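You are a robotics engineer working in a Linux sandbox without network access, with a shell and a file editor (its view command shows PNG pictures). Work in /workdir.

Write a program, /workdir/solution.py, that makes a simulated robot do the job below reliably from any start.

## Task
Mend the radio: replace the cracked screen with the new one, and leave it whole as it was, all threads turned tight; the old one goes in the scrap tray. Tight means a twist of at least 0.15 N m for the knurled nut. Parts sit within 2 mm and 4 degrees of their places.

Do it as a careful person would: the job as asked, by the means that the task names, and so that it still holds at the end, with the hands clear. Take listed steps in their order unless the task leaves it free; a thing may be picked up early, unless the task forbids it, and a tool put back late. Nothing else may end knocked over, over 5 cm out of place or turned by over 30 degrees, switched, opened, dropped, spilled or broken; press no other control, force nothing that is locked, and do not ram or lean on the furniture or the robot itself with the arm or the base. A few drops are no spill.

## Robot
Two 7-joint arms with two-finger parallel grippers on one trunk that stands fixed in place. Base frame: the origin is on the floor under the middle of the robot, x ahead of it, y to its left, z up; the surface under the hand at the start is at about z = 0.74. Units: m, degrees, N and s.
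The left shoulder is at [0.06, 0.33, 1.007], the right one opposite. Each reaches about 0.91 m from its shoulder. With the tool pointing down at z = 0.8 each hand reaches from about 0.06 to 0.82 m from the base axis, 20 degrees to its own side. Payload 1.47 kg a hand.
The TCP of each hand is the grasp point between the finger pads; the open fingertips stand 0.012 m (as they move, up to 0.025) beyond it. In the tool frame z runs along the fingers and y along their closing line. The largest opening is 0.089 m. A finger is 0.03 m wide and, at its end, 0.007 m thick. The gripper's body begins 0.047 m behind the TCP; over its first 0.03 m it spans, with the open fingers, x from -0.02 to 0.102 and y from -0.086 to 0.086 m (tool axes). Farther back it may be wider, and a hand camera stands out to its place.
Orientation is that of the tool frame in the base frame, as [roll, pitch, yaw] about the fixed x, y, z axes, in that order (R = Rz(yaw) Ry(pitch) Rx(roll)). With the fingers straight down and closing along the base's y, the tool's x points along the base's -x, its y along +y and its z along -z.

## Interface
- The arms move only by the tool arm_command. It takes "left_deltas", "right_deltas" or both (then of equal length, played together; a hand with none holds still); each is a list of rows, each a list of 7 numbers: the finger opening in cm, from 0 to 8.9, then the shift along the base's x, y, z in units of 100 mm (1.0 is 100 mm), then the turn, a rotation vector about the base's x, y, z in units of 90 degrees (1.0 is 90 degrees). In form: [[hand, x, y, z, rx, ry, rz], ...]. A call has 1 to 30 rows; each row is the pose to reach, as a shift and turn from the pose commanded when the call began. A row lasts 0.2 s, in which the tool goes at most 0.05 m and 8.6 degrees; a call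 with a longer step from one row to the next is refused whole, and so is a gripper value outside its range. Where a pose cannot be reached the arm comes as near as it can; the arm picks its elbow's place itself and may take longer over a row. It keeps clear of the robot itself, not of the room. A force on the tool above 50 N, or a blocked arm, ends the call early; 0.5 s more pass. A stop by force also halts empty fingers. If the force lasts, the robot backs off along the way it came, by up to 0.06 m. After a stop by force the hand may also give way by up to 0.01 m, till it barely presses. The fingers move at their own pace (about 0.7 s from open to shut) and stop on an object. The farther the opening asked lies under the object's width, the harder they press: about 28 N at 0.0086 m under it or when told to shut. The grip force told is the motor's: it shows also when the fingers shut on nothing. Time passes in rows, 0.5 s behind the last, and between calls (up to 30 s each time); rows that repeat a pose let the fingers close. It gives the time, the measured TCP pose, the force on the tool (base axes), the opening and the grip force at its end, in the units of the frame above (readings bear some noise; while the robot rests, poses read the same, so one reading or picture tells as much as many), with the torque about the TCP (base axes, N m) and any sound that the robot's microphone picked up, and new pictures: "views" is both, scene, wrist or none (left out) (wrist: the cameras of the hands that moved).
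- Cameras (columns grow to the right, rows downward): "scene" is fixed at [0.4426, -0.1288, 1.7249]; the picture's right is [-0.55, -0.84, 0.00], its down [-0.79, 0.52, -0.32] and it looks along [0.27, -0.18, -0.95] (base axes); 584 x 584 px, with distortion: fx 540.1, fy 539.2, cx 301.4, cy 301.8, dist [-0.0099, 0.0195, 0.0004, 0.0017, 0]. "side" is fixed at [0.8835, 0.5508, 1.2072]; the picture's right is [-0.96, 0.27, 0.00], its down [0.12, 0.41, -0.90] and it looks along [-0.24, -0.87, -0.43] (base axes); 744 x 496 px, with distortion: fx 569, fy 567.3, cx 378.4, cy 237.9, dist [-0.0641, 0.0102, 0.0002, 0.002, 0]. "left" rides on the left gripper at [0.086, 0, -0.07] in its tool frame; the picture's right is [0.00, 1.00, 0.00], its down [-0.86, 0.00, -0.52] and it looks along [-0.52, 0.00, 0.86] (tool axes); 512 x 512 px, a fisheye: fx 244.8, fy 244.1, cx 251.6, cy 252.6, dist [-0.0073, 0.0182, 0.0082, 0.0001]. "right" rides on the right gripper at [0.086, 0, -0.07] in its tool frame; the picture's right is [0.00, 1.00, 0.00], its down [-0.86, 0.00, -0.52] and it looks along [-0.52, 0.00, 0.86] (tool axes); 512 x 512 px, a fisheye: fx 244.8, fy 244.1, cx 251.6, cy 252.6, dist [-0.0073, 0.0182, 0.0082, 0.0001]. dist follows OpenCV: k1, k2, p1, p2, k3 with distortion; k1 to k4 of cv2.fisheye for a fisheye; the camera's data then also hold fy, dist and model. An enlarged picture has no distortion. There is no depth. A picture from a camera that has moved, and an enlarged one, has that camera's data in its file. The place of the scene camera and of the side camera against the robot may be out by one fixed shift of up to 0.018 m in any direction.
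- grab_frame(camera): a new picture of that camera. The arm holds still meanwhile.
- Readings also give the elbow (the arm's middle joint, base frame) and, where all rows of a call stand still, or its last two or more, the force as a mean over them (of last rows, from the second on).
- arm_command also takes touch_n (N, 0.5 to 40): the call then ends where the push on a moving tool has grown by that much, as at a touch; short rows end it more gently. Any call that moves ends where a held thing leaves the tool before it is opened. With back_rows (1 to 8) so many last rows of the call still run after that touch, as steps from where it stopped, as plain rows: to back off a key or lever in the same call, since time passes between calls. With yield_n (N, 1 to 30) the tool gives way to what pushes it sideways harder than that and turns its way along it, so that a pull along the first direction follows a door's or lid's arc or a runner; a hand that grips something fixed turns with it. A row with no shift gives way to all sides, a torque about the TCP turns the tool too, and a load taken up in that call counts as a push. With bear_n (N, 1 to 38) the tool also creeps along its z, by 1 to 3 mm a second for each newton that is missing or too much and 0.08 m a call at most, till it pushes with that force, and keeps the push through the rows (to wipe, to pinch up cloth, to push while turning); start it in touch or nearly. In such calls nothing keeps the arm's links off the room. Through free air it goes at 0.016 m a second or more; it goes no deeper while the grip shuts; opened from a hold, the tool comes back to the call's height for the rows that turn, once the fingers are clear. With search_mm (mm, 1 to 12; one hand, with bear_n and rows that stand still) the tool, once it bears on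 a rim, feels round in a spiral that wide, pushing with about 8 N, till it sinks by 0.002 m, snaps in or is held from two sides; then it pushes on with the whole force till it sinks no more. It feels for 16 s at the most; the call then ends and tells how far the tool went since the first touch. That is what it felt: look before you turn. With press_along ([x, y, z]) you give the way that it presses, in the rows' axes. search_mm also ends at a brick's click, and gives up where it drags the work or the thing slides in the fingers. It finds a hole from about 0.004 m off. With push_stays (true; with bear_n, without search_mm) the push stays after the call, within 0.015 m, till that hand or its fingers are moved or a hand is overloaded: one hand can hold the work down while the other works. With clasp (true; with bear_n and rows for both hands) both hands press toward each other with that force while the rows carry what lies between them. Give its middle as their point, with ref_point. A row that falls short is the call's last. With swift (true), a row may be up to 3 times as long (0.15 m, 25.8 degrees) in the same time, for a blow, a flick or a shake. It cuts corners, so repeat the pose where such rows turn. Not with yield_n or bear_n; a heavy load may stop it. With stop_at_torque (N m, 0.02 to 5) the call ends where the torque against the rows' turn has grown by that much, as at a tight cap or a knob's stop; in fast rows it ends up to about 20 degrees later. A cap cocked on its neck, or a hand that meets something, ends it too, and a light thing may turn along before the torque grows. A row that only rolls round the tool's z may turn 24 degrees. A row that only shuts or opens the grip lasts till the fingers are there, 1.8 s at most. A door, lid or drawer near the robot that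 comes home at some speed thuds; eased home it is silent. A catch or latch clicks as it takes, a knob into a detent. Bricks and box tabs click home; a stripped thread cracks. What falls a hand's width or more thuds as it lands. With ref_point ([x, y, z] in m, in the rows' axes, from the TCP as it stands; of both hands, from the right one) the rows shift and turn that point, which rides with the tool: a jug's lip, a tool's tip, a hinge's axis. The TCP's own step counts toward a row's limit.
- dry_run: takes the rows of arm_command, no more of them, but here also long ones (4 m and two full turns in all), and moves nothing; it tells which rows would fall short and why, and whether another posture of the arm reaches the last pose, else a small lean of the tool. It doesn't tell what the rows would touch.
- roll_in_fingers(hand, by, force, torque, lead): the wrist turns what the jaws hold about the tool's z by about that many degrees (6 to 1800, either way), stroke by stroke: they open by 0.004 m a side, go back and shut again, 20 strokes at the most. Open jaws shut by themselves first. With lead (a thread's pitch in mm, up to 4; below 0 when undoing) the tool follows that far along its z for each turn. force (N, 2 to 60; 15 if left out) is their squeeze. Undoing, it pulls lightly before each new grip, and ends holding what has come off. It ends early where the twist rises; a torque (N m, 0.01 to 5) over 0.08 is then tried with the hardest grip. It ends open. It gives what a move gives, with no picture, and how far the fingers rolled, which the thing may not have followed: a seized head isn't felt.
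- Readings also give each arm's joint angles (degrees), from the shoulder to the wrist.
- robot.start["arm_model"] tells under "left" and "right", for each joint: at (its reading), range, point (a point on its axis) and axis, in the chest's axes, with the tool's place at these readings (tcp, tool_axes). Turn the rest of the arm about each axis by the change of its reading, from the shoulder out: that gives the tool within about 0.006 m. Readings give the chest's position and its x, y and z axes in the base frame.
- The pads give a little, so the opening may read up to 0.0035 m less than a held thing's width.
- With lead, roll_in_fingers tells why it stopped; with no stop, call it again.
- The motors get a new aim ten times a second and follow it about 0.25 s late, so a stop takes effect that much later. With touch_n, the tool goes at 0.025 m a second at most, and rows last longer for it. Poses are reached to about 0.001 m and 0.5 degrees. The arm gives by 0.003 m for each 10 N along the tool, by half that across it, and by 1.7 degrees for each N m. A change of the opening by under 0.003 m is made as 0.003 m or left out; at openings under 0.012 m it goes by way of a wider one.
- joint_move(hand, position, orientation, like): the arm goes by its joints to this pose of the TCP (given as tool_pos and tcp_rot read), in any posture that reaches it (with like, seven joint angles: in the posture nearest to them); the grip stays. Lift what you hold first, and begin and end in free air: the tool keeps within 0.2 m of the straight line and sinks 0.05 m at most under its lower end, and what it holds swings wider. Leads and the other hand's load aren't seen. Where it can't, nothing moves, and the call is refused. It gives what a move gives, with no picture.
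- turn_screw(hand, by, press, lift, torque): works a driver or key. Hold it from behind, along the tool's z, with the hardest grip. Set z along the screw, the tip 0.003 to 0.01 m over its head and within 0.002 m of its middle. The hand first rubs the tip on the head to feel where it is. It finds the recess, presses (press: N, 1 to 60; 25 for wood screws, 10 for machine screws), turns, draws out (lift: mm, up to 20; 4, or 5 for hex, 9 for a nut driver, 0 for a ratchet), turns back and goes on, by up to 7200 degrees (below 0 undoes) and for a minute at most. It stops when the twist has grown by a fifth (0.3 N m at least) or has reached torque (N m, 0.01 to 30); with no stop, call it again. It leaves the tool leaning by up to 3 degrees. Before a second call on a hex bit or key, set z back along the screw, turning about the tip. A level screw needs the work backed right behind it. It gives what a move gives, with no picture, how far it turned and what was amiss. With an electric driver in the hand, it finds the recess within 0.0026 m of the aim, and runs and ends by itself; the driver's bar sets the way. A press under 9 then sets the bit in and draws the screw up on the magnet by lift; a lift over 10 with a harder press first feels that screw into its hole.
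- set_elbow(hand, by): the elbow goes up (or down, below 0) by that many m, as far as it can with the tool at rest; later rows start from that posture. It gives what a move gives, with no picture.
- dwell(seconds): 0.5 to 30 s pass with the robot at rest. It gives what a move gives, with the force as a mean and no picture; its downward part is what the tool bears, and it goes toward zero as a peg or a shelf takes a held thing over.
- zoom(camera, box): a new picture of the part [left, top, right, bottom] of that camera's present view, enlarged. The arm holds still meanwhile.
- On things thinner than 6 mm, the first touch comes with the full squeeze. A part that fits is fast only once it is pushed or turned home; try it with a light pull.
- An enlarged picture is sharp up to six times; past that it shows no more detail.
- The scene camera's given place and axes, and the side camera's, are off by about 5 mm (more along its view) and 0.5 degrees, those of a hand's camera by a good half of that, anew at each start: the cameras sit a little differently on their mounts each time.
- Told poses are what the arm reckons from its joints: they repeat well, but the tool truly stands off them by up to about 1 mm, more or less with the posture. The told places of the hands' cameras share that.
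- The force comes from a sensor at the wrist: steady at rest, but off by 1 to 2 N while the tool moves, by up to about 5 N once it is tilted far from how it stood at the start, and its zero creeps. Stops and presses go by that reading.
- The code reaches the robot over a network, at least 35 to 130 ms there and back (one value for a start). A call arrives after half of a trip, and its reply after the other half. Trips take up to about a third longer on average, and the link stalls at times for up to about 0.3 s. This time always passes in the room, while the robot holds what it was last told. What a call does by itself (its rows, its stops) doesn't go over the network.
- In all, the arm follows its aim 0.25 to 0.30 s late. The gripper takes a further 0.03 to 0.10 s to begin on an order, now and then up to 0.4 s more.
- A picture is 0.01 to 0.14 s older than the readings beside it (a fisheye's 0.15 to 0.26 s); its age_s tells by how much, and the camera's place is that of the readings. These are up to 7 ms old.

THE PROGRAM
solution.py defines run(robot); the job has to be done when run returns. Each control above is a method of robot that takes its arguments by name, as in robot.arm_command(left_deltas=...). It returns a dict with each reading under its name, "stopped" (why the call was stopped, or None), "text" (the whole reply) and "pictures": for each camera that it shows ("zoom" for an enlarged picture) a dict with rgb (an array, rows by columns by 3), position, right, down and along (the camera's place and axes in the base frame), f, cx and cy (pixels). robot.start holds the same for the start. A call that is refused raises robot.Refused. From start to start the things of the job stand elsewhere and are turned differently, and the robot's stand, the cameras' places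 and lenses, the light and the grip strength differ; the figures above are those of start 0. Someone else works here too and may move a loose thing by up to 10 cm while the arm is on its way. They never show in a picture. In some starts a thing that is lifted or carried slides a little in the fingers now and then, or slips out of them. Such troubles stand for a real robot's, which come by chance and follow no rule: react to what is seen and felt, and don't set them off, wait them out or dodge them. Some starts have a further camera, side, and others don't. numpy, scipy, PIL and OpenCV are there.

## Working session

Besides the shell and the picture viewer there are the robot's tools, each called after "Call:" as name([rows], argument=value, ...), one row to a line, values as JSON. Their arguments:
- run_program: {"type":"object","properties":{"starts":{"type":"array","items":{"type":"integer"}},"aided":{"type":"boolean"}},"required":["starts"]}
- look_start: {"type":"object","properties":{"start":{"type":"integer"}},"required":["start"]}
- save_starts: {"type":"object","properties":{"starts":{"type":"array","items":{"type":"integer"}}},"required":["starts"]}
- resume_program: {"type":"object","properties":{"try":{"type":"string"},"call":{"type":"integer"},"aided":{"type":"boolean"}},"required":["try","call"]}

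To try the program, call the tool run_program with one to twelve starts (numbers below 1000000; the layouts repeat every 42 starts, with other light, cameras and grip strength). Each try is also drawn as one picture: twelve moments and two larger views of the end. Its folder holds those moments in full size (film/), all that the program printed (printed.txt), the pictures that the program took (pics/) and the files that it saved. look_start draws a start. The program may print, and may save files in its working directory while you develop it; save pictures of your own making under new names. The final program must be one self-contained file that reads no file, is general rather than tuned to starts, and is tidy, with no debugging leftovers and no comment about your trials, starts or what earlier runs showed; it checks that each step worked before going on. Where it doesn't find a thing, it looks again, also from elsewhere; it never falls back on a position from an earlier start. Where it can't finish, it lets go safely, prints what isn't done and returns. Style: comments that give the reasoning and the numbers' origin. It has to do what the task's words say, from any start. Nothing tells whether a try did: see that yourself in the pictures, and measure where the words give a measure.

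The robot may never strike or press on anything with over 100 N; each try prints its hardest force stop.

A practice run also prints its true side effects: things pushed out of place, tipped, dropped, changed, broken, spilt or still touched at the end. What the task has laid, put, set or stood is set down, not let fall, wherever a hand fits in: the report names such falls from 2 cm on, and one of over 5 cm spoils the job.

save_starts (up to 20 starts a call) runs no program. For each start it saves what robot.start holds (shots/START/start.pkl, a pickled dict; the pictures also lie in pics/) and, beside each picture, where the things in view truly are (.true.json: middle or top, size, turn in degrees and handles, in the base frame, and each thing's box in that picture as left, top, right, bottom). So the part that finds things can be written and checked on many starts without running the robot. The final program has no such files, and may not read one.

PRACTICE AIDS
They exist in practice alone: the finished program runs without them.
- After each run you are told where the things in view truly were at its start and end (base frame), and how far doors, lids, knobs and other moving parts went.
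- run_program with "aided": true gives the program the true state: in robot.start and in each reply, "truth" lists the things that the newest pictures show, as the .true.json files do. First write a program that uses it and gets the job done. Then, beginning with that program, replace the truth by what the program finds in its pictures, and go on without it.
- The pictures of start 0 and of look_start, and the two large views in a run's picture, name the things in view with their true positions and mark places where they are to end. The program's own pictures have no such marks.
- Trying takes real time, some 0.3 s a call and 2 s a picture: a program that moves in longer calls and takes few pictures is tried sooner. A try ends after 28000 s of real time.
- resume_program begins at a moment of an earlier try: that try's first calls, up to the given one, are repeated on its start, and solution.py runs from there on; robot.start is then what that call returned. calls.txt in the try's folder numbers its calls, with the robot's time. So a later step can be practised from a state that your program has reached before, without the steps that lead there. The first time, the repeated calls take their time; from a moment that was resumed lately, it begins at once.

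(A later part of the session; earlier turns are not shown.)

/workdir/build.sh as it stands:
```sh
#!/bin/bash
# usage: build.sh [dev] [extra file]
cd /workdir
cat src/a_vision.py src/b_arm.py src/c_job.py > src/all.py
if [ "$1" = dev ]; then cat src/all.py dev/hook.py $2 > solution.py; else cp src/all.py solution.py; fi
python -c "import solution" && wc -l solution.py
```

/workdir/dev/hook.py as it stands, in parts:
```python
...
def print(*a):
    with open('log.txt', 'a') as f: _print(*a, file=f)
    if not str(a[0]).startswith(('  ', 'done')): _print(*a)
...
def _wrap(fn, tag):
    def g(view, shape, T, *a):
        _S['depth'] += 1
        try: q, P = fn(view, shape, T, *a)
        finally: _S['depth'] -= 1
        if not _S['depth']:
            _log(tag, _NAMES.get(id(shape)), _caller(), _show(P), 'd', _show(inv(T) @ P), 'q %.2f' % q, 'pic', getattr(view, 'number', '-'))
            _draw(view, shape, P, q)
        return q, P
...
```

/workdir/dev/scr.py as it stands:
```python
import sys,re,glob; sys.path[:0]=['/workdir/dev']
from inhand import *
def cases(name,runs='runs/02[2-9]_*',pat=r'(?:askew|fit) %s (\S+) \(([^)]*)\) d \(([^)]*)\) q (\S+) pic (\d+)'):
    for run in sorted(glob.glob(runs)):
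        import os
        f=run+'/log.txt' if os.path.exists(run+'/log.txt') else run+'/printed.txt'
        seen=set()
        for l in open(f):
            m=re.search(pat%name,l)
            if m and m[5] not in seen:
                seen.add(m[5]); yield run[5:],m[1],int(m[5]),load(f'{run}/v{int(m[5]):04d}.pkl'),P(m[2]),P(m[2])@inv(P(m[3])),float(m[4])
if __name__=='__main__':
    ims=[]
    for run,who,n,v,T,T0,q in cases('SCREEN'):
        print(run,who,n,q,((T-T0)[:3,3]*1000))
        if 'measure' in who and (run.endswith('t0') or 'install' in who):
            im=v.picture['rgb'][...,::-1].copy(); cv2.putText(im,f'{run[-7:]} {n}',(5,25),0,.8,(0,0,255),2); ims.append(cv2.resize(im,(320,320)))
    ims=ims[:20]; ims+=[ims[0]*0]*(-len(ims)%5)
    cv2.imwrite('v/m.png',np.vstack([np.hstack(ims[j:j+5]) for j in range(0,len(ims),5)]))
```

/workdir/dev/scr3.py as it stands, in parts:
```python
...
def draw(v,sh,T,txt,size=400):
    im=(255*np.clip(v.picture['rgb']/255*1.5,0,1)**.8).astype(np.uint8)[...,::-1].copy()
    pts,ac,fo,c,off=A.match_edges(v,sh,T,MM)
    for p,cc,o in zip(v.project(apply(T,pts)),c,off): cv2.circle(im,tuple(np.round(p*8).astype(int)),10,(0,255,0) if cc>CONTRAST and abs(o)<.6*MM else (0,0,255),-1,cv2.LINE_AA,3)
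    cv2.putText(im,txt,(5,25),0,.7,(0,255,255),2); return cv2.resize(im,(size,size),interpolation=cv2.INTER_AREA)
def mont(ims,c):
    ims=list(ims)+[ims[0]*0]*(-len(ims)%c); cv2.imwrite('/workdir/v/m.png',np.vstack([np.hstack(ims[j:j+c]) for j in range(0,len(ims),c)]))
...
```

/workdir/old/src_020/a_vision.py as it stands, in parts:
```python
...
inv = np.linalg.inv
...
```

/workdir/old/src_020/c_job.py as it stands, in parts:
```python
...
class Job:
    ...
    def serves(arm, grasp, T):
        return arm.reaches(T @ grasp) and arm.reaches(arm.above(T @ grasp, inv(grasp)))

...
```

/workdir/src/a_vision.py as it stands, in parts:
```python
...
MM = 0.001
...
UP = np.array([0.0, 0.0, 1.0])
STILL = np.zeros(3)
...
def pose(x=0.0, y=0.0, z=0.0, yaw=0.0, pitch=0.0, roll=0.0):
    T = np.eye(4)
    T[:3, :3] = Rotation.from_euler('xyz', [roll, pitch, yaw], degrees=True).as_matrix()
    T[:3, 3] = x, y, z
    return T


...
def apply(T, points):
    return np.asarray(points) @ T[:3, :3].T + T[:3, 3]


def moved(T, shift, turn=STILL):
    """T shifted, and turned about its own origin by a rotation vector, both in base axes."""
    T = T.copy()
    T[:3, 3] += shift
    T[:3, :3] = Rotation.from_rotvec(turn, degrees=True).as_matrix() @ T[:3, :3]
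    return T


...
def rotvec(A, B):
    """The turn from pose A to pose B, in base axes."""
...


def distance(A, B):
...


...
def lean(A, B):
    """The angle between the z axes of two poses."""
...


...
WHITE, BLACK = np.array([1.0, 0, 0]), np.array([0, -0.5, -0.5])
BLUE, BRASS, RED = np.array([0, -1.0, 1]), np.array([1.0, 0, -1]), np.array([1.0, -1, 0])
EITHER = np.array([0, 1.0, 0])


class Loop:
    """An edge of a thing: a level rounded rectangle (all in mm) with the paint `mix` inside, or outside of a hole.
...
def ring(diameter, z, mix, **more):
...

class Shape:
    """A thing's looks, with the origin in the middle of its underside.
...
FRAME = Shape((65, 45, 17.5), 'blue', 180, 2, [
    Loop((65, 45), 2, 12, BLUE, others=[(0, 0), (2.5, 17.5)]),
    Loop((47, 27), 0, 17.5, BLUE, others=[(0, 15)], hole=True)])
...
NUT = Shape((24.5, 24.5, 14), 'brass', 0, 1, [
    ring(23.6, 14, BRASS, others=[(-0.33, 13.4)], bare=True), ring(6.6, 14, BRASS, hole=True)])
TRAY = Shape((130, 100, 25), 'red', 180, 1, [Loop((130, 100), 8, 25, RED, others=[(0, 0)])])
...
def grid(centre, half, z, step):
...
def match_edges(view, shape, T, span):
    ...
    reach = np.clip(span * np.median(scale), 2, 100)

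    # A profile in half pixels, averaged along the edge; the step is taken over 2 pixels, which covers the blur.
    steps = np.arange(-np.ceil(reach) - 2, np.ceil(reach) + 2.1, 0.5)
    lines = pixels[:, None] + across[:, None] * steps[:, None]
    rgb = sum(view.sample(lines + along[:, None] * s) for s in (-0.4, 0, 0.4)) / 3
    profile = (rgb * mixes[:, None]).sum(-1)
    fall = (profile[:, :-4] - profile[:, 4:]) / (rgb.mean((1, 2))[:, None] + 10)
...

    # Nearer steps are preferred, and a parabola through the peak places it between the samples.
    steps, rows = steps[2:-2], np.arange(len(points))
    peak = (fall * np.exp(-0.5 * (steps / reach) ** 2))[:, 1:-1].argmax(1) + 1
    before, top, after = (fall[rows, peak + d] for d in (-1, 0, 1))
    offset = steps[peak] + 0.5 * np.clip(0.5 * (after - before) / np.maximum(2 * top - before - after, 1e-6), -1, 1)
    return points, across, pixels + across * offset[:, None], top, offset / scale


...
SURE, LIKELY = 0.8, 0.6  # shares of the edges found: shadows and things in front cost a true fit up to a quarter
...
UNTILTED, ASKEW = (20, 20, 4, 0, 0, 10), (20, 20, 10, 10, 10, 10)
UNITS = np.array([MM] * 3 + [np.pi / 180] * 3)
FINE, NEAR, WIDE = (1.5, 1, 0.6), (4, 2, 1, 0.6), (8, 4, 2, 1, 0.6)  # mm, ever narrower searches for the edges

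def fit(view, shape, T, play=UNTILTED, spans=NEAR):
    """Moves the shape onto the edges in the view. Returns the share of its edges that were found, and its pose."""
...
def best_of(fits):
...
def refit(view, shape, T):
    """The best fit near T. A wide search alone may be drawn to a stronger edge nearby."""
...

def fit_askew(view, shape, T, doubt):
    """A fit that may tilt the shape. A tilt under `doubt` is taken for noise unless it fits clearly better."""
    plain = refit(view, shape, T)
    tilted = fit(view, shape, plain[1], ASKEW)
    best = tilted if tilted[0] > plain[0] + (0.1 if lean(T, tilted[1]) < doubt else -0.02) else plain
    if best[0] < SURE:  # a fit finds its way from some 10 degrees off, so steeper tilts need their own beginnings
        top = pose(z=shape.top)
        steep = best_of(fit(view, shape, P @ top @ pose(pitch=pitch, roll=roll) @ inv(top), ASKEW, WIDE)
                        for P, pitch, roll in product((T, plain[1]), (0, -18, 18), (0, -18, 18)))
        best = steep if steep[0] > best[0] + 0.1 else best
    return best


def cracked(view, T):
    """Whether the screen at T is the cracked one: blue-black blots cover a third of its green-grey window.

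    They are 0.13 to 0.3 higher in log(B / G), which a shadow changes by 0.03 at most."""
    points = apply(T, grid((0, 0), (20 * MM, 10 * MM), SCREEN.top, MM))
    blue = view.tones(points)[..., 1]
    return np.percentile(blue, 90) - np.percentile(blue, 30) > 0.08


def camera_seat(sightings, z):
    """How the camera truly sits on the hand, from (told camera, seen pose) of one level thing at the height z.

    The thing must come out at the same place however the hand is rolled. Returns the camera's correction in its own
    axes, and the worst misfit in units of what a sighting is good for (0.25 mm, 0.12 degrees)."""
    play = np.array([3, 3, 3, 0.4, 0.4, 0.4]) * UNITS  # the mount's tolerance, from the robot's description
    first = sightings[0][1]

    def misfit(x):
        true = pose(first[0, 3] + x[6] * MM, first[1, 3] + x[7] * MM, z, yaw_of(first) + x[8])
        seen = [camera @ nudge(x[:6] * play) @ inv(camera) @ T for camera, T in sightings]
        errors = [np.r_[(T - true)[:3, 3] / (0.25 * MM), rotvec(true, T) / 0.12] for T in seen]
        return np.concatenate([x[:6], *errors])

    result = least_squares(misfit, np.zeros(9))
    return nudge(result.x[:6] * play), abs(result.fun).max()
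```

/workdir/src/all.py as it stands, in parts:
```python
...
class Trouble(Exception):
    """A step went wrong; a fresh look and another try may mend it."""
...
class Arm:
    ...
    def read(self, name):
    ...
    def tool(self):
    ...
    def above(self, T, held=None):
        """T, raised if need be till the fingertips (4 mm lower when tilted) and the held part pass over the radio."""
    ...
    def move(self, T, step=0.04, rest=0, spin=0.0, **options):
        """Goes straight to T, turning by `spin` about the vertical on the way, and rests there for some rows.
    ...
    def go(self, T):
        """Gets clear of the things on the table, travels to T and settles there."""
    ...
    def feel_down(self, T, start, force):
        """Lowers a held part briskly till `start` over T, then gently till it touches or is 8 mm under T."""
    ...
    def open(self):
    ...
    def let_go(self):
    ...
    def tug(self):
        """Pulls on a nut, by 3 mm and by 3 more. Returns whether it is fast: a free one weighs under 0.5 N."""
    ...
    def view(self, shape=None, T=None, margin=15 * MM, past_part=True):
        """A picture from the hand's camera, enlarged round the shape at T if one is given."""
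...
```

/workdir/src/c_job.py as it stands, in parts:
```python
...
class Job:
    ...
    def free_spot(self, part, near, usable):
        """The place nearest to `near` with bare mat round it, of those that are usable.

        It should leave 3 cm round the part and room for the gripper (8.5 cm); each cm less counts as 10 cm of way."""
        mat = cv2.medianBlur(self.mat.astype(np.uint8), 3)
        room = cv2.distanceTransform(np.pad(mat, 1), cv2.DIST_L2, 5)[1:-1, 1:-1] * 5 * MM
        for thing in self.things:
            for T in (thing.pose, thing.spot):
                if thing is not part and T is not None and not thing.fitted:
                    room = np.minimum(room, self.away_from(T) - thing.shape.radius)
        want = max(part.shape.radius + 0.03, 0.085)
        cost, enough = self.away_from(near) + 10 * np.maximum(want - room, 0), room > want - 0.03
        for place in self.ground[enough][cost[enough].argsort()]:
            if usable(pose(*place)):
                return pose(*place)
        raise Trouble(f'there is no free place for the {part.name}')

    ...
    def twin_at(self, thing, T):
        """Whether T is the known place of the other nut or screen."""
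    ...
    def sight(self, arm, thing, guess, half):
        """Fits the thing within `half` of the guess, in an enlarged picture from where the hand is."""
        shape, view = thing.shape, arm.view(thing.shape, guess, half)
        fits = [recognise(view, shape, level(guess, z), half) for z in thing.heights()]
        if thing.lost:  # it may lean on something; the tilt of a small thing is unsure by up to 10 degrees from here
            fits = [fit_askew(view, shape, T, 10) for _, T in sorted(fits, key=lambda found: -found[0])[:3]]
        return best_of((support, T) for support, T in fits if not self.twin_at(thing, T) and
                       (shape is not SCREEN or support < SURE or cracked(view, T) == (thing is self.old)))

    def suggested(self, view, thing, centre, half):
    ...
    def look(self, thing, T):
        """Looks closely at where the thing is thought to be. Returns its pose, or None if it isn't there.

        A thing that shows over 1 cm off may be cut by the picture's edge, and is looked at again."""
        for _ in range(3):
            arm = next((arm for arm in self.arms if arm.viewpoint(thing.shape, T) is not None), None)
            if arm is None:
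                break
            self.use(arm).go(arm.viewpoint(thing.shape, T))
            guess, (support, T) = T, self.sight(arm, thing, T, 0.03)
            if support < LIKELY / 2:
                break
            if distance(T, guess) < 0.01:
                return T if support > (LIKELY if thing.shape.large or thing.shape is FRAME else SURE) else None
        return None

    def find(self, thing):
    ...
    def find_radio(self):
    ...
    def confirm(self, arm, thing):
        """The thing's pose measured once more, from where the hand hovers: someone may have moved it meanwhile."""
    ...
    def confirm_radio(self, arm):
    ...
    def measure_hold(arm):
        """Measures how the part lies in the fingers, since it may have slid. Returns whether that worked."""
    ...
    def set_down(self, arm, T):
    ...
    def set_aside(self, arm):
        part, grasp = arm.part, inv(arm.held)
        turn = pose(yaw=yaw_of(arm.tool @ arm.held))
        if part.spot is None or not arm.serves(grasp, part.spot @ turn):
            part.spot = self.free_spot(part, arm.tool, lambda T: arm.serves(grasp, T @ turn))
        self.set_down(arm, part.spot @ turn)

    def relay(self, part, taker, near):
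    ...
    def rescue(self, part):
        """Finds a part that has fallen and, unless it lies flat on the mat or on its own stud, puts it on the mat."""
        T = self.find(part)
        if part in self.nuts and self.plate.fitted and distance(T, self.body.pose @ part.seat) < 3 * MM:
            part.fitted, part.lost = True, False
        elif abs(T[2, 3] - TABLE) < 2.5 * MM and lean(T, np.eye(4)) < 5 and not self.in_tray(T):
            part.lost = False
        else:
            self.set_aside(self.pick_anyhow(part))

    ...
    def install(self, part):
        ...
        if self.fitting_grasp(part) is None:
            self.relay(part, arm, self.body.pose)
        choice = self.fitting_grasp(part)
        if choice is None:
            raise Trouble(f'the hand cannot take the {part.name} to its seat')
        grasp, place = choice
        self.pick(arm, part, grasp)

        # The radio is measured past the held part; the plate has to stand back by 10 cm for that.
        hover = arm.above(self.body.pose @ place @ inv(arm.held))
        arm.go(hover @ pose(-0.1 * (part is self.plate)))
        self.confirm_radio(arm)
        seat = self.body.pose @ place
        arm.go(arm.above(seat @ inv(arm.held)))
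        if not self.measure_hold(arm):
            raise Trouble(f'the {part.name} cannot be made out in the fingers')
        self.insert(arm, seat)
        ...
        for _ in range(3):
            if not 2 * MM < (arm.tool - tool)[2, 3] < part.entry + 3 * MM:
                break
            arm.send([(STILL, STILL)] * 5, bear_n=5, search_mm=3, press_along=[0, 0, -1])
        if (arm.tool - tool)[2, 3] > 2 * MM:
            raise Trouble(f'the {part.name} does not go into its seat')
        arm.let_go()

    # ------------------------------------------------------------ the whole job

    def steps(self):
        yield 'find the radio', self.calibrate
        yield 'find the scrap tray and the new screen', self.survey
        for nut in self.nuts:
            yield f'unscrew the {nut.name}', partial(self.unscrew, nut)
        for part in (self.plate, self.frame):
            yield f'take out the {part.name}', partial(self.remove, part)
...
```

```bash
cd /workdir && sed -i 's/^FINE, NEAR, WIDE = (1.5, 1, 0.6)/FINE, NEAR, WIDE = (1, 0.6, 0.6)/' src/a_vision.py && python dev/scr3.py | grep -E "start0.*measure" | awk '{print $3,$5,$7,$9,$10,$11,$12,$13,$14,$15,$16}' | tr '\n' ';' ; python - <<'EOF'
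import sys; sys.path[:0]=['/workdir/dev']
from scr3 import *
for run,who,n,v,T,T0,q in cases('SCREEN'):
    if run.endswith('start0') and n==279: H=inv(v.tool)@T
    if run.endswith('start0') and n in(283,289,310,316):
        T0=v.tool@H
        for sp in ((1,.6,.6),(.6,.6),(1.5,1,.6)):
            q,F=fit(v,SCREEN,T0,UNTILTED,sp); print(n,sp,round(q,2),((F-T0)[:3,3]@v.tool[:3,:3]*1e3))
EOF
```

```text
237 0.88 0.86 0.86 d [ 1.32 -0.31 0.6 ] lean;239 0.99 0.82 0.74 d [ 0.05 -0.04 -0.05] lean 2.2;255 0.99 0.85 0.85 d [-0.06 0.01 0.03] lean 0.0 ;259 0.98 0.84 0.84 d [-0.05 -0.02 0.06] lean 0.0 ;279 1.00 0.98 0.98 d [0.25 0.04 0.11] lean 0.0 ;283 0.94 0.79 0.79 d [ 4.97 1.09 -2.33] lean 0.0;289 0.89 0.75 0.75 d [ 4.7 0.9 -1.98] lean 0.0;306 0.89 0.83 0.66 d [-0.27 0.04 1.05] lean 0.0 ;310 0.93 0.79 0.79 d [ 4.36 1.2 -0.79] lean 0.0;316 0.87 0.73 0.73 d [ 3.98 0.81 -0.26] lean 0.0;333 0.87 0.89 0.88 d [0.09 0.04 0.24] lean 0.0 ;337 0.89 0.85 0.85 d [0.29 0.01 0.32] lean 0.0 ;343 0.84 0.79 0.77 d [ 0.06 -0. 0.41] lean 0.0;360 0.82 0.91 0.91 d [-0.23 0.07 0.62] lean 0.0 ;364 0.88 0.86 0.77 d [-0.08 0.05 0.75] lean 0.0 ;371 0.79 0.91 0.91 d [-0.25 0.07 0.57] lean 0.0 ;388 0.86 0.83 0.80 d [-0.44 -0. -0.17] lean 0.0 ;392 0.90 0.87 0.71 d [-0.51 -0.01 -0.06] lean 0.0 ;398 0.84 0.77 0.68 d [-0.45 0.02 -0.21] lean 0.0 ;415 0.87 0.90 0.90 d [-0.07 0.05 0.6 ] lean 0.0;419 0.89 0.86 0.74 d [0.12 0.02 0.71] lean 0.0 ;427 0.83 0.77 0.67 d [0.13 0.01 0.68] lean 0.0 ;283 (1, 0.6, 0.6) 0.64 [-2.5  -0.    3.72]
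283 (0.6, 0.6) 0.64 [-2.09 -0.09  3.16]
283 (1.5, 1, 0.6) 0.64 [-2.51 -0.01  3.73]
289 (1, 0.6, 0.6) 0.57 [-2.56 -0.01  3.78]
289 (0.6, 0.6) 0.57 [-2.54 -0.    3.75]
289 (1.5, 1, 0.6) 0.57 [-2.54 -0.    3.76]
310 (1, 0.6, 0.6) 0.66 [-3.03  0.    5.21]
310 (0.6, 0.6) 0.35 [-0.34 -0.56  1.47]
310 (1.5, 1, 0.6) 0.66 [-3.03  0.    5.21]
316 (1, 0.6, 0.6) 0.58 [-3.07  0.    5.25]
316 (0.6, 0.6) 0.43 [0.04 0.6  0.95]
316 (1.5, 1, 0.6) 0.58 [-3.07 -0.    5.25]
```

```bash
cd /workdir && python - <<'EOF'
import sys; sys.path[:0]=['/workdir/dev']
from scr3 import *
ims=[]
for run,who,n,v,T,T0,q in cases('SCREEN'):
    if run.endswith('start0') and n==279: H=inv(v.tool)@T
    if run.endswith('start0') and n in(283,289,310,316):
        T0=v.tool@H
        q,F=fit(v,SCREEN,T0,UNTILTED,(1.5,1,.6)); ims.append(draw(v,SCREEN,F,'%d %.2f'%(n,q)))
        best=[]
        for p in (-12,-8,-4,0,4,8,12):
            top=pose(.023,0,.019); top2=pose(-.023,0,.019)
            for tp in (top,top2):
                q2,F2=fit(v,SCREEN,F@tp@pose(pitch=p)@inv(tp),ASKEW,(1.5,1,.6,.6)); best.append((round(q2,2),p,F2))
        q2,p,F2=max(best,key=lambda b:b[0]); print(n,q2,p,((F2-T0)[:3,3]@v.tool[:3,:3]*1e3),rotvec(T0,F2)@v.tool[:3,:3],[b[:2] for b in best][::2]); ims.append(draw(v,SCREEN,F2,'%d %.2f'%(n,q2)))
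mont(ims,4)
EOF
```

```text
283 0.82 8 [-1.74  0.09  3.59] [-0.29 -4.12  0.42] [(np.float64(0.74), -12), (np.float64(0.64), -8), (np.float64(0.74), -4), (np.float64(0.64), 0), (np.float64(0.64), 4), (np.float64(0.45), 8), (np.float64(0.43), 12)]
289 0.73 4 [-1.18  0.39  3.07] [-0.94 -3.74  0.  ] [(np.float64(0.7), -12), (np.float64(0.57), -8), (np.float64(0.7), -4), (np.float64(0.57), 0), (np.float64(0.57), 4), (np.float64(0.43), 8), (np.float64(0.45), 12)]
310 0.82 4 [-1.98 -0.15  4.87] [ 0.35 -3.92  0.74] [(np.float64(0.78), -12), (np.float64(0.66), -8), (np.float64(0.78), -4), (np.float64(0.66), 0), (np.float64(0.66), 4), (np.float64(0.42), 8), (np.float64(0.44), 12)]
316 0.73 4 [-1.53  0.26  4.49] [-0.5  -3.57  0.13] [(np.float64(0.7), -12), (np.float64(0.57), -8), (np.float64(0.7), -4), (np.float64(0.57), 0), (np.float64(0.57), 4), (np.float64(0.42), 8), (np.float64(0.42), 12)]
```

View /workdir/v/m.png

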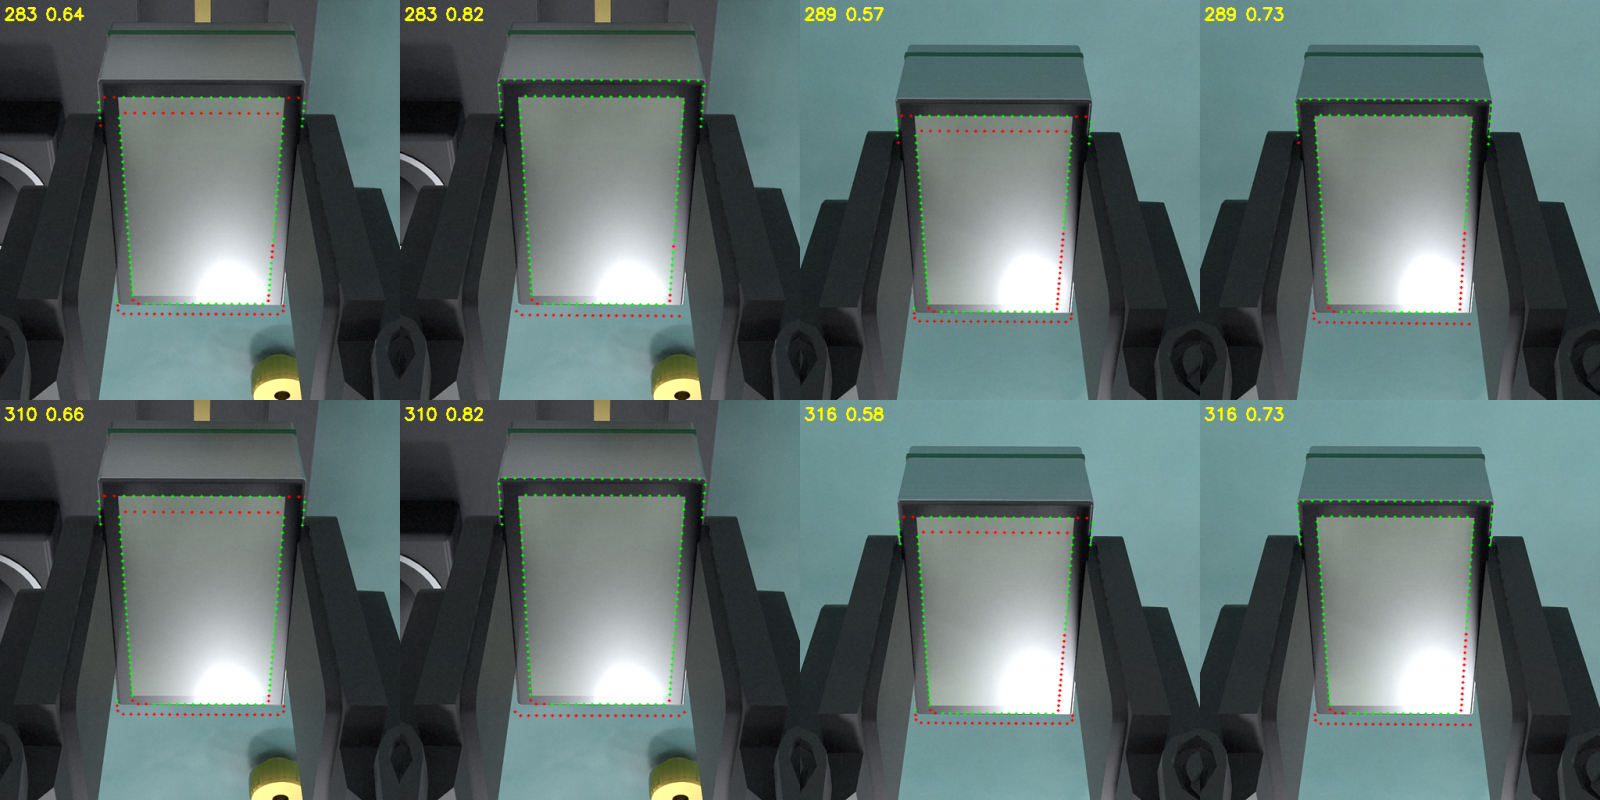

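```bash
cd /workdir && python - <<'EOF'
import sys; sys.path[:0]=['/workdir/dev']
from scr3 import *
for run,who,n,v,T,T0,q in cases('SCREEN'):
    if run.endswith('start0') and n==279: H=inv(v.tool)@T
    if run.endswith('start0') and n in(283,289,310,316):
        T0=v.tool@H; R=[]
        for dx in (-4,-2,0,2,4):
          for dz in (0,2,4,6,8):
            q,F=fit(v,SCREEN,moved(T0,v.tool[:3,:3]@[dx*MM,0,dz*MM]),UNTILTED,(1,.6,.6)); R.append((round(float(q),2),dx,dz,np.round((F-T0)[:3,3]@v.tool[:3,:3]*1e3,1).tolist()))
        print(n,sorted(R)[::-1][:5])
for name in ('NUT','FRAME','PLATE','SCREEN'):
    for run,who,n,v,T,T0,q in cases(name):
        if 'measure' in who and distance(T,T0)>.0025 and not (name=='SCREEN' and run.endswith('t0')): print(name,run,who,n,q,(T-T0)[:3,3]@v.tool[:3,:3]*1e3,rotvec(T0,T)@v.tool[:3,:3],'tilt',round(180-lean(v.tool,np.eye(4))))
EOF
```

```text
283 [(0.86, 4, 0, [0.5, -0.0, 3.7]), (0.86, 2, 2, [0.5, -0.0, 3.7]), (0.86, 0, 4, [0.6, -0.0, 3.7]), (0.85, -2, 6, [0.5, -0.0, 3.7]), (0.85, -4, 8, [0.5, -0.0, 3.7])]
289 [(0.85, 4, 0, [1.0, -0.0, 3.2]), (0.79, 2, 2, [0.8, -0.0, 3.4]), (0.79, 0, 4, [0.6, -0.0, 3.7]), (0.79, -2, 6, [0.5, -0.0, 3.7]), (0.74, 0, 6, [0.6, -0.0, 3.9])]
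310 [(0.89, 4, 2, [0.0, 0.0, 5.2]), (0.89, 2, 4, [0.0, 0.0, 5.2]), (0.89, 2, 2, [0.0, 0.0, 5.2]), (0.89, 0, 6, [0.0, 0.0, 5.2]), (0.89, 0, 4, [0.0, 0.0, 5.2])]
316 [(0.8, 4, 2, [0.3, 0.0, 5.0]), (0.8, 2, 4, [-0.0, 0.0, 5.2]), (0.8, 2, 2, [0.0, 0.0, 5.2]), (0.8, 0, 6, [-0.0, 0.0, 5.3]), (0.8, 0, 4, [-0.0, 0.0, 5.2])]
NUT 022_start0 measure_hold<pick 183 0.83 [-8.61 -1.39  7.79] [ 2.5 -4.  -0. ] tilt 13
NUT 022_start11 measure_hold<set_down 365 1.0 [ 0.73 -1.42  2.29] [ 7.98  6.18 -0.91] tilt 11
NUT 022_start11 measure_hold<set_down 390 0.71 [-1.93  0.87  5.83] [-4.97 -7.19  1.15] tilt 24
FRAME 022_start22 measure_hold<install 283 0.87 [-0.2  -0.09  2.6 ] [-0.   0.   0.2] tilt 0
PLATE 022_start11 measure_hold<install 320 0.98 [0.1 0.  6.7] [0.  0.  0.1] tilt 0
```

```bash
cd /workdir && cat > dev/ed.py <<'EOF'
def edit(f,*pairs):
    f='/workdir/src/'+f; s=open(f).read()
    for a,b in zip(pairs[::2],pairs[1::2]):
        assert s.count(a)==1,(s.count(a),a)
        s=s.replace(a,b)
    open(f,'w').write(s)
def between(f,a,b,new):
    f='/workdir/src/'+f; s=open(f).read(); assert s.count(a)==1,(s.count(a),a); i=s.index(a); j=s.index(b,i) if b else len(s)
    open(f,'w').write(s[:i]+new+s[j:])
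EOF
python - <<'EOF'
import sys; sys.path.insert(0,'dev')
from ed import *
edit('a_vision.py',
'''EITHER = np.array([0, 1.0, 0])
''','''EITHER = np.array([0, 1.0, 0])  # for an edge that may be bright on either side
''',
'''SCREEN = Shape((52, 32, 19), 'pale', 180, 1, [Loop((45.9, 25.9), 0, 19, WHITE), Loop((52, 32), 0, 19, EITHER)])
''','''SCREEN = Shape((52, 32, 19), 'pale', 180, 1, [
    Loop((45.9, 25.9), 0, 19, WHITE), Loop((52, 32), 0, 19, EITHER)])  # the window, and its dark but glossy bezel
''',
'ring(23.6, 14, BRASS, others=[(-0.33, 13.4)]','ring(23.45, 14, BRASS, others=[(-0.33, 13.4)]',
'''    fall = np.where((mixes == EITHER).all(1)[:, None], abs(fall) * (span < 2 * MM), fall)
''','''    fall = np.where((mixes == EITHER).all(1)[:, None], abs(fall) * (span < 2 * MM), fall)  # from afar, any would do
''',
'(1, 0.6, 0.6), (4','(1.5, 1, 0.6), (4')
between('a_vision.py','def fit_askew','def camera_seat','''def fit_askew(view, shape, T, doubt):
    """A fit for a part that may have slid down or tilted. A tilt under `doubt` has to fit clearly better to count."""
    plain = best_of([refit(view, shape, T),
                     *(fit(view, shape, moved(T, -slide * MM * UP), UNTILTED, FINE) for slide in (2, 4, 6, 8))])
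    tilted = best_of(fit(view, shape, plain[1], ASKEW, spans) for spans in (FINE, NEAR))
    best = tilted if tilted[0] > plain[0] + (0.1 if lean(T, tilted[1]) < doubt else -0.02) else plain
    if best[0] < SURE:  # a fit finds its way from some 10 degrees off, so steeper tilts need their own beginnings
        top = pose(z=shape.top)
        steep = best_of(fit(view, shape, P @ top @ pose(pitch=pitch, roll=roll) @ inv(top), ASKEW, WIDE)
                        for P, pitch, roll in product((T, plain[1]), (0, -18, 18), (0, -18, 18)))
        best = steep if steep[0] > best[0] + 0.1 else best
    return best


def cracked(view, T):
    """Whether the screen at T shows the blots of the cracked one, which cover a third of its window.

    They are bluer than the mat, by 0.05 to 0.25 in log(B / G); a sound window is greener, by 0.04 to 0.12."""
    tones = view.tones(apply(T, grid((0, 0), (20 * MM, 10 * MM), SCREEN.top, MM))) - view.mat
    darkest = tones[tones[..., 2] <= np.percentile(tones[..., 2], 15)]
    return np.median(darkest[:, 1]) > 0


''')
edit('c_job.py',
'''            for T in (thing.pose, thing.spot):
                if thing is not part and T is not None and not thing.fitted:
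''','''            for T in (None if thing.fitted else thing.pose, thing.spot):
                if thing is not part and T is not None:
''',
'''        return best_of((support, T) for support, T in fits if not self.twin_at(thing, T) and
                       (shape is not SCREEN or support < SURE or cracked(view, T) == (thing is self.old)))
''','''        return best_of((support, T) for support, T in fits
                       if not self.twin_at(thing, T) and not (thing is self.new and cracked(view, T)))
''',
'''return T if support > (LIKELY if thing.shape.large or thing.shape is FRAME else SURE) else None''',
'''return T if support > (SURE if thing in self.nuts else LIKELY) else None  # a nut has few edges''',
'''        if thing.lost:
            support, T = fit_askew(view, thing.shape, thing.pose, 5)
        else:
            support, T = best_of(fit(view, thing.shape, thing.pose, UNTILTED, spans) for spans in (NEAR, WIDE))
''','''        support, T = (partial(fit_askew, doubt=5) if thing.lost else refit)(view, thing.shape, thing.pose)
''',
'''        if part.spot is None or not arm.serves(grasp, part.spot @ turn):
            part.spot = self.free_spot(part, arm.tool, lambda T: arm.serves(grasp, T @ turn))
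        self.set_down(arm, part.spot @ turn)
''','''        near = arm.tool if part.spot is None else part.spot
        self.set_down(arm, self.free_spot(part, near, lambda T: arm.serves(grasp, T @ turn)) @ turn)
''',
'''        T = self.find(part)
        if part in self.nuts and self.plate.fitted and distance(T, self.body.pose @ part.seat) < 3 * MM:
            part.fitted, part.lost = True, False
''','''        if part in self.nuts:  # on its stud it may be fast already, and would take the radio along
            self.find_radio()
        T = self.find(part)
        if part in self.nuts and self.plate.fitted and distance(T, self.body.pose @ part.seat) < 4 * MM:
            part.fitted, part.lost = True, False
''')
between('c_job.py','''        # The radio is measured past the held part''','''    # ------------------------------------------------------------ the whole job''','''        # The seats leave about 0.5 mm of play, which is also the arm's scatter: after a miss, it tries all round.
        for shift in [STILL, *(apply(arm.tool @ pose(yaw=yaw), [MM, 0, 0]) - arm.tool[:3, 3]
                               for yaw in (180, 0, 120, -120, 60, -60))]:
            if self.insert(arm, place, shift):
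                break
        else:
            raise Trouble(f'the {part.name} does not go into its seat')
        arm.let_go()

        # Till it has been seen in its seat, it counts as fallen.
        part.pose, part.lost = self.body.pose @ place, True
        arm.move(arm.above(arm.aim), step=0.02)
        seen = self.confirm(arm, part)
        if distance(seen, part.pose) > 3 * MM or lean(seen, part.pose) > (10 if part in self.nuts else 4):
            raise Trouble(f'the {part.name} does not sit in its seat')
        part.fitted, part.lost = True, False

    def insert(self, arm, place, shift):
        """Measures the radio and the held part, and lowers that into its place. Returns whether it went home."""
        part = arm.part
        hover = arm.above(self.body.pose @ place @ inv(arm.held))
        arm.go(hover @ pose(-0.1 * (part is self.plate)))  # the plate would hide the radio
        self.confirm_radio(arm)
        seat = moved(self.body.pose @ place, shift)
        arm.go(arm.above(seat @ inv(arm.held)))
        if not self.measure_hold(arm):
            raise Trouble(f'the {part.name} cannot be made out in the fingers')
        tool = seat @ inv(arm.held)
        arm.go(arm.above(tool))
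        arm.feel_down(tool, part.entry + 4 * MM, 3)

        # A chamfer feels like a rim at first, but gives way to a push: 4 mm of the arm's give make about 6 N.
        last, left = np.inf, (arm.tool - tool)[2, 3]
        while 2 * MM < left < min(last - MM, part.entry + 3 * MM):
            arm.move(moved(tool, UP * max(left - 4 * MM, 0)), step=MM, rest=2)
            last, left = left, (arm.tool - tool)[2, 3]
        if left <= 2 * MM:
            return True
        arm.move(moved(arm.aim, UP * (arm.tool - arm.aim)[2, 3]))
        return part in self.nuts and arm.tug()  # one that has slid down in the fingers is home sooner

''')
EOF
sed -i "s/^fit, fit_askew, recognise = .*/fit, fit_askew, recognise, refit = _wrap(fit, 'fit'), _wrap(fit_askew, 'askew'), _wrap(recognise, 'recog'), _wrap(refit, 'fit')/; s/    def g(view, shape, T, \*a):/    def g(view, shape, T, *a, **k):/; s/q, P = fn(view, shape, T, \*a)/q, P = fn(view, shape, T, *a, **k)/" dev/hook.py
./build.sh dev && python dev/mock.py 2>&1 | cut -c1-150 | awk '{c[$2]++; if($2!="OK" || $NF!="[]") print} END{for(k in c) print k,c[k]}'; python dev/scr3.py | grep -E "start0.*measure" | awk '{print $3,$7,$11,$12,$13,$14,$15,$16}' | tr '\n' ';'
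```

```text
1361 solution.py
0 OK t 684 tilt 20 {'right', 'left'} [] ['the radio is mended']
1 OK t 638 tilt 0 {'right'} [] ['the radio is mended']
2 OK t 667 tilt 5 {'right'} [] ['the radio is mended']
3 OK t 690 tilt 20 {'right', 'left'} [] ['the radio is mended']
4 OK t 680 tilt 5 {'right', 'left'} [] ['the radio is mended']
5 OK t 639 tilt 0 {'right'} [] ['the radio is mended']
6 OK t 681 tilt 0 {'right', 'left'} [] ['the radio is mended']
7 OK t 680 tilt 0 {'right', 'left'} [] ['the radio is mended']
8 OK t 643 tilt 0 {'right'} [] ['the radio is mended']
9 OK t 688 tilt 0 {'right', 'left'} [] ['the radio is mended']
10 OK t 685 tilt 30 {'right', 'left'} [] ['the radio is mended']
11 OK t 717 tilt 20 {'right', 'left'} [] ['the radio is mended']
12 OK t 643 tilt 0 {'right'} [] ['the radio is mended']
13 OK t 683 tilt 0 {'right', 'left'} [] ['the radio is mended']
14 OK t 642 tilt 0 {'right'} [] ['the radio is mended']
15 OK t 686 tilt 25 {'right', 'left'} [] ['the radio is mended']
16 OK t 647 tilt 0 {'right'} [] ['the radio is mended']
17 OK t 680 tilt 0 {'right', 'left'} [] ['the radio is mended']
18 OK t 686 tilt 20 {'right', 'left'} [] ['the radio is mended']
19 OK t 639 tilt 0 {'right'} [] ['the radio is mended']
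20 OK t 682 tilt 5 {'right', 'left'} [] ['the radio is mended']
21 OK t 705 tilt 5 {'right', 'left'} [] ['the radio is mended']
22 OK t 714 tilt 25 {'right', 'left'} [] ['the radio is mended']
23 OK t 643 tilt 0 {'right'} [] ['the radio is mended']
24 OK t 682 tilt 0 {'right', 'left'} [] ['the radio is mended']
25 OK t 665 tilt 10 {'right'} [] ['the radio is mended']
26 OK t 686 tilt 5 {'right', 'left'} [] ['the radio is mended']
27 OK t 680 tilt 0 {'right', 'left'} [] ['the radio is mended']
28 OK t 708 tilt 20 {'right', 'left'} [] ['the radio is mended']
29 OK t 684 tilt 0 {'right', 'left'} [] ['the radio is mended']
30 OK t 642 tilt 0 {'right'} [] ['the radio is mended']
31 OK t 703 tilt 25 {'right', 'left'} [] ['the radio is mended']
32 OK t 708 tilt 20 {'right', 'left'} [] ['the radio is mended']
33 OK t 681 tilt 15 {'right', 'left'} [] ['the radio is mended']
34 OK t 685 tilt 0 {'right', 'left'} [] ['the radio is mended']
35 OK t 641 tilt 0 {'right'} [] ['the radio is mended']
36 OK t 705 tilt 10 {'right', 'left'} [] ['the radio is mended']
37 OK t 681 tilt 40 {'right', 'left'} [] ['the radio is mended']
38 OK t 665 tilt 10 {'right'} [] ['the radio is mended']
39 OK t 637 tilt 0 {'right'} [] ['the radio is mended']
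40 OK t 643 tilt 0 {'right'} [] ['the radio is mended']
41 OK t 648 tilt 0 {'right'} [] ['the radio is mended']
OK 42
237 0.86 [ 1.33 -0.31 0.6 ] lean;239 0.82 [ 0.04 -0.04 -0.05] lean 2.2;255 0.85 [-0.06 0.02 0.02] lean 0.0 ;259 0.88 [0.63 0.02 0.38] lean 1.8 ;279 0.98 [0.25 0.04 0.1 ] lean 0.0;283 0.85 [ 0.54 -0.01 3.71] lean 0.0;289 0.79 [ 0.61 -0.01 3.61] lean 0.0;306 0.91 [-0.02 0.04 1.01] lean 0.0 ;310 0.89 [0.01 0. 5.22] lean 0.0 ;316 0.80 [0. 0. 5.24] lean 0.0 ;333 0.88 [0.09 0.04 0.25] lean 0.0 ;337 0.85 [0.29 0.01 0.32] lean 0.0 ;343 0.77 [0.16 0. 0.36] lean 0.0 ;360 0.92 [-0.05 0.07 0.57] lean 0.0 ;364 0.86 [-0.08 0.05 0.75] lean 0.0 ;371 0.91 [-0.24 0.07 0.58] lean 0.0 ;388 0.81 [-0.44 0. -0.19] lean 0.0 ;392 0.87 [-0.51 -0.01 -0.06] lean 0.0 ;398 0.77 [-0.45 0.02 -0.22] lean 0.0 ;415 0.90 [-0.07 0.05 0.6 ] lean 0.0;419 0.85 [0.11 0.02 0.74] lean 0.0 ;427 0.77 [0.12 0.01 0.69] lean 0.0 ;
```

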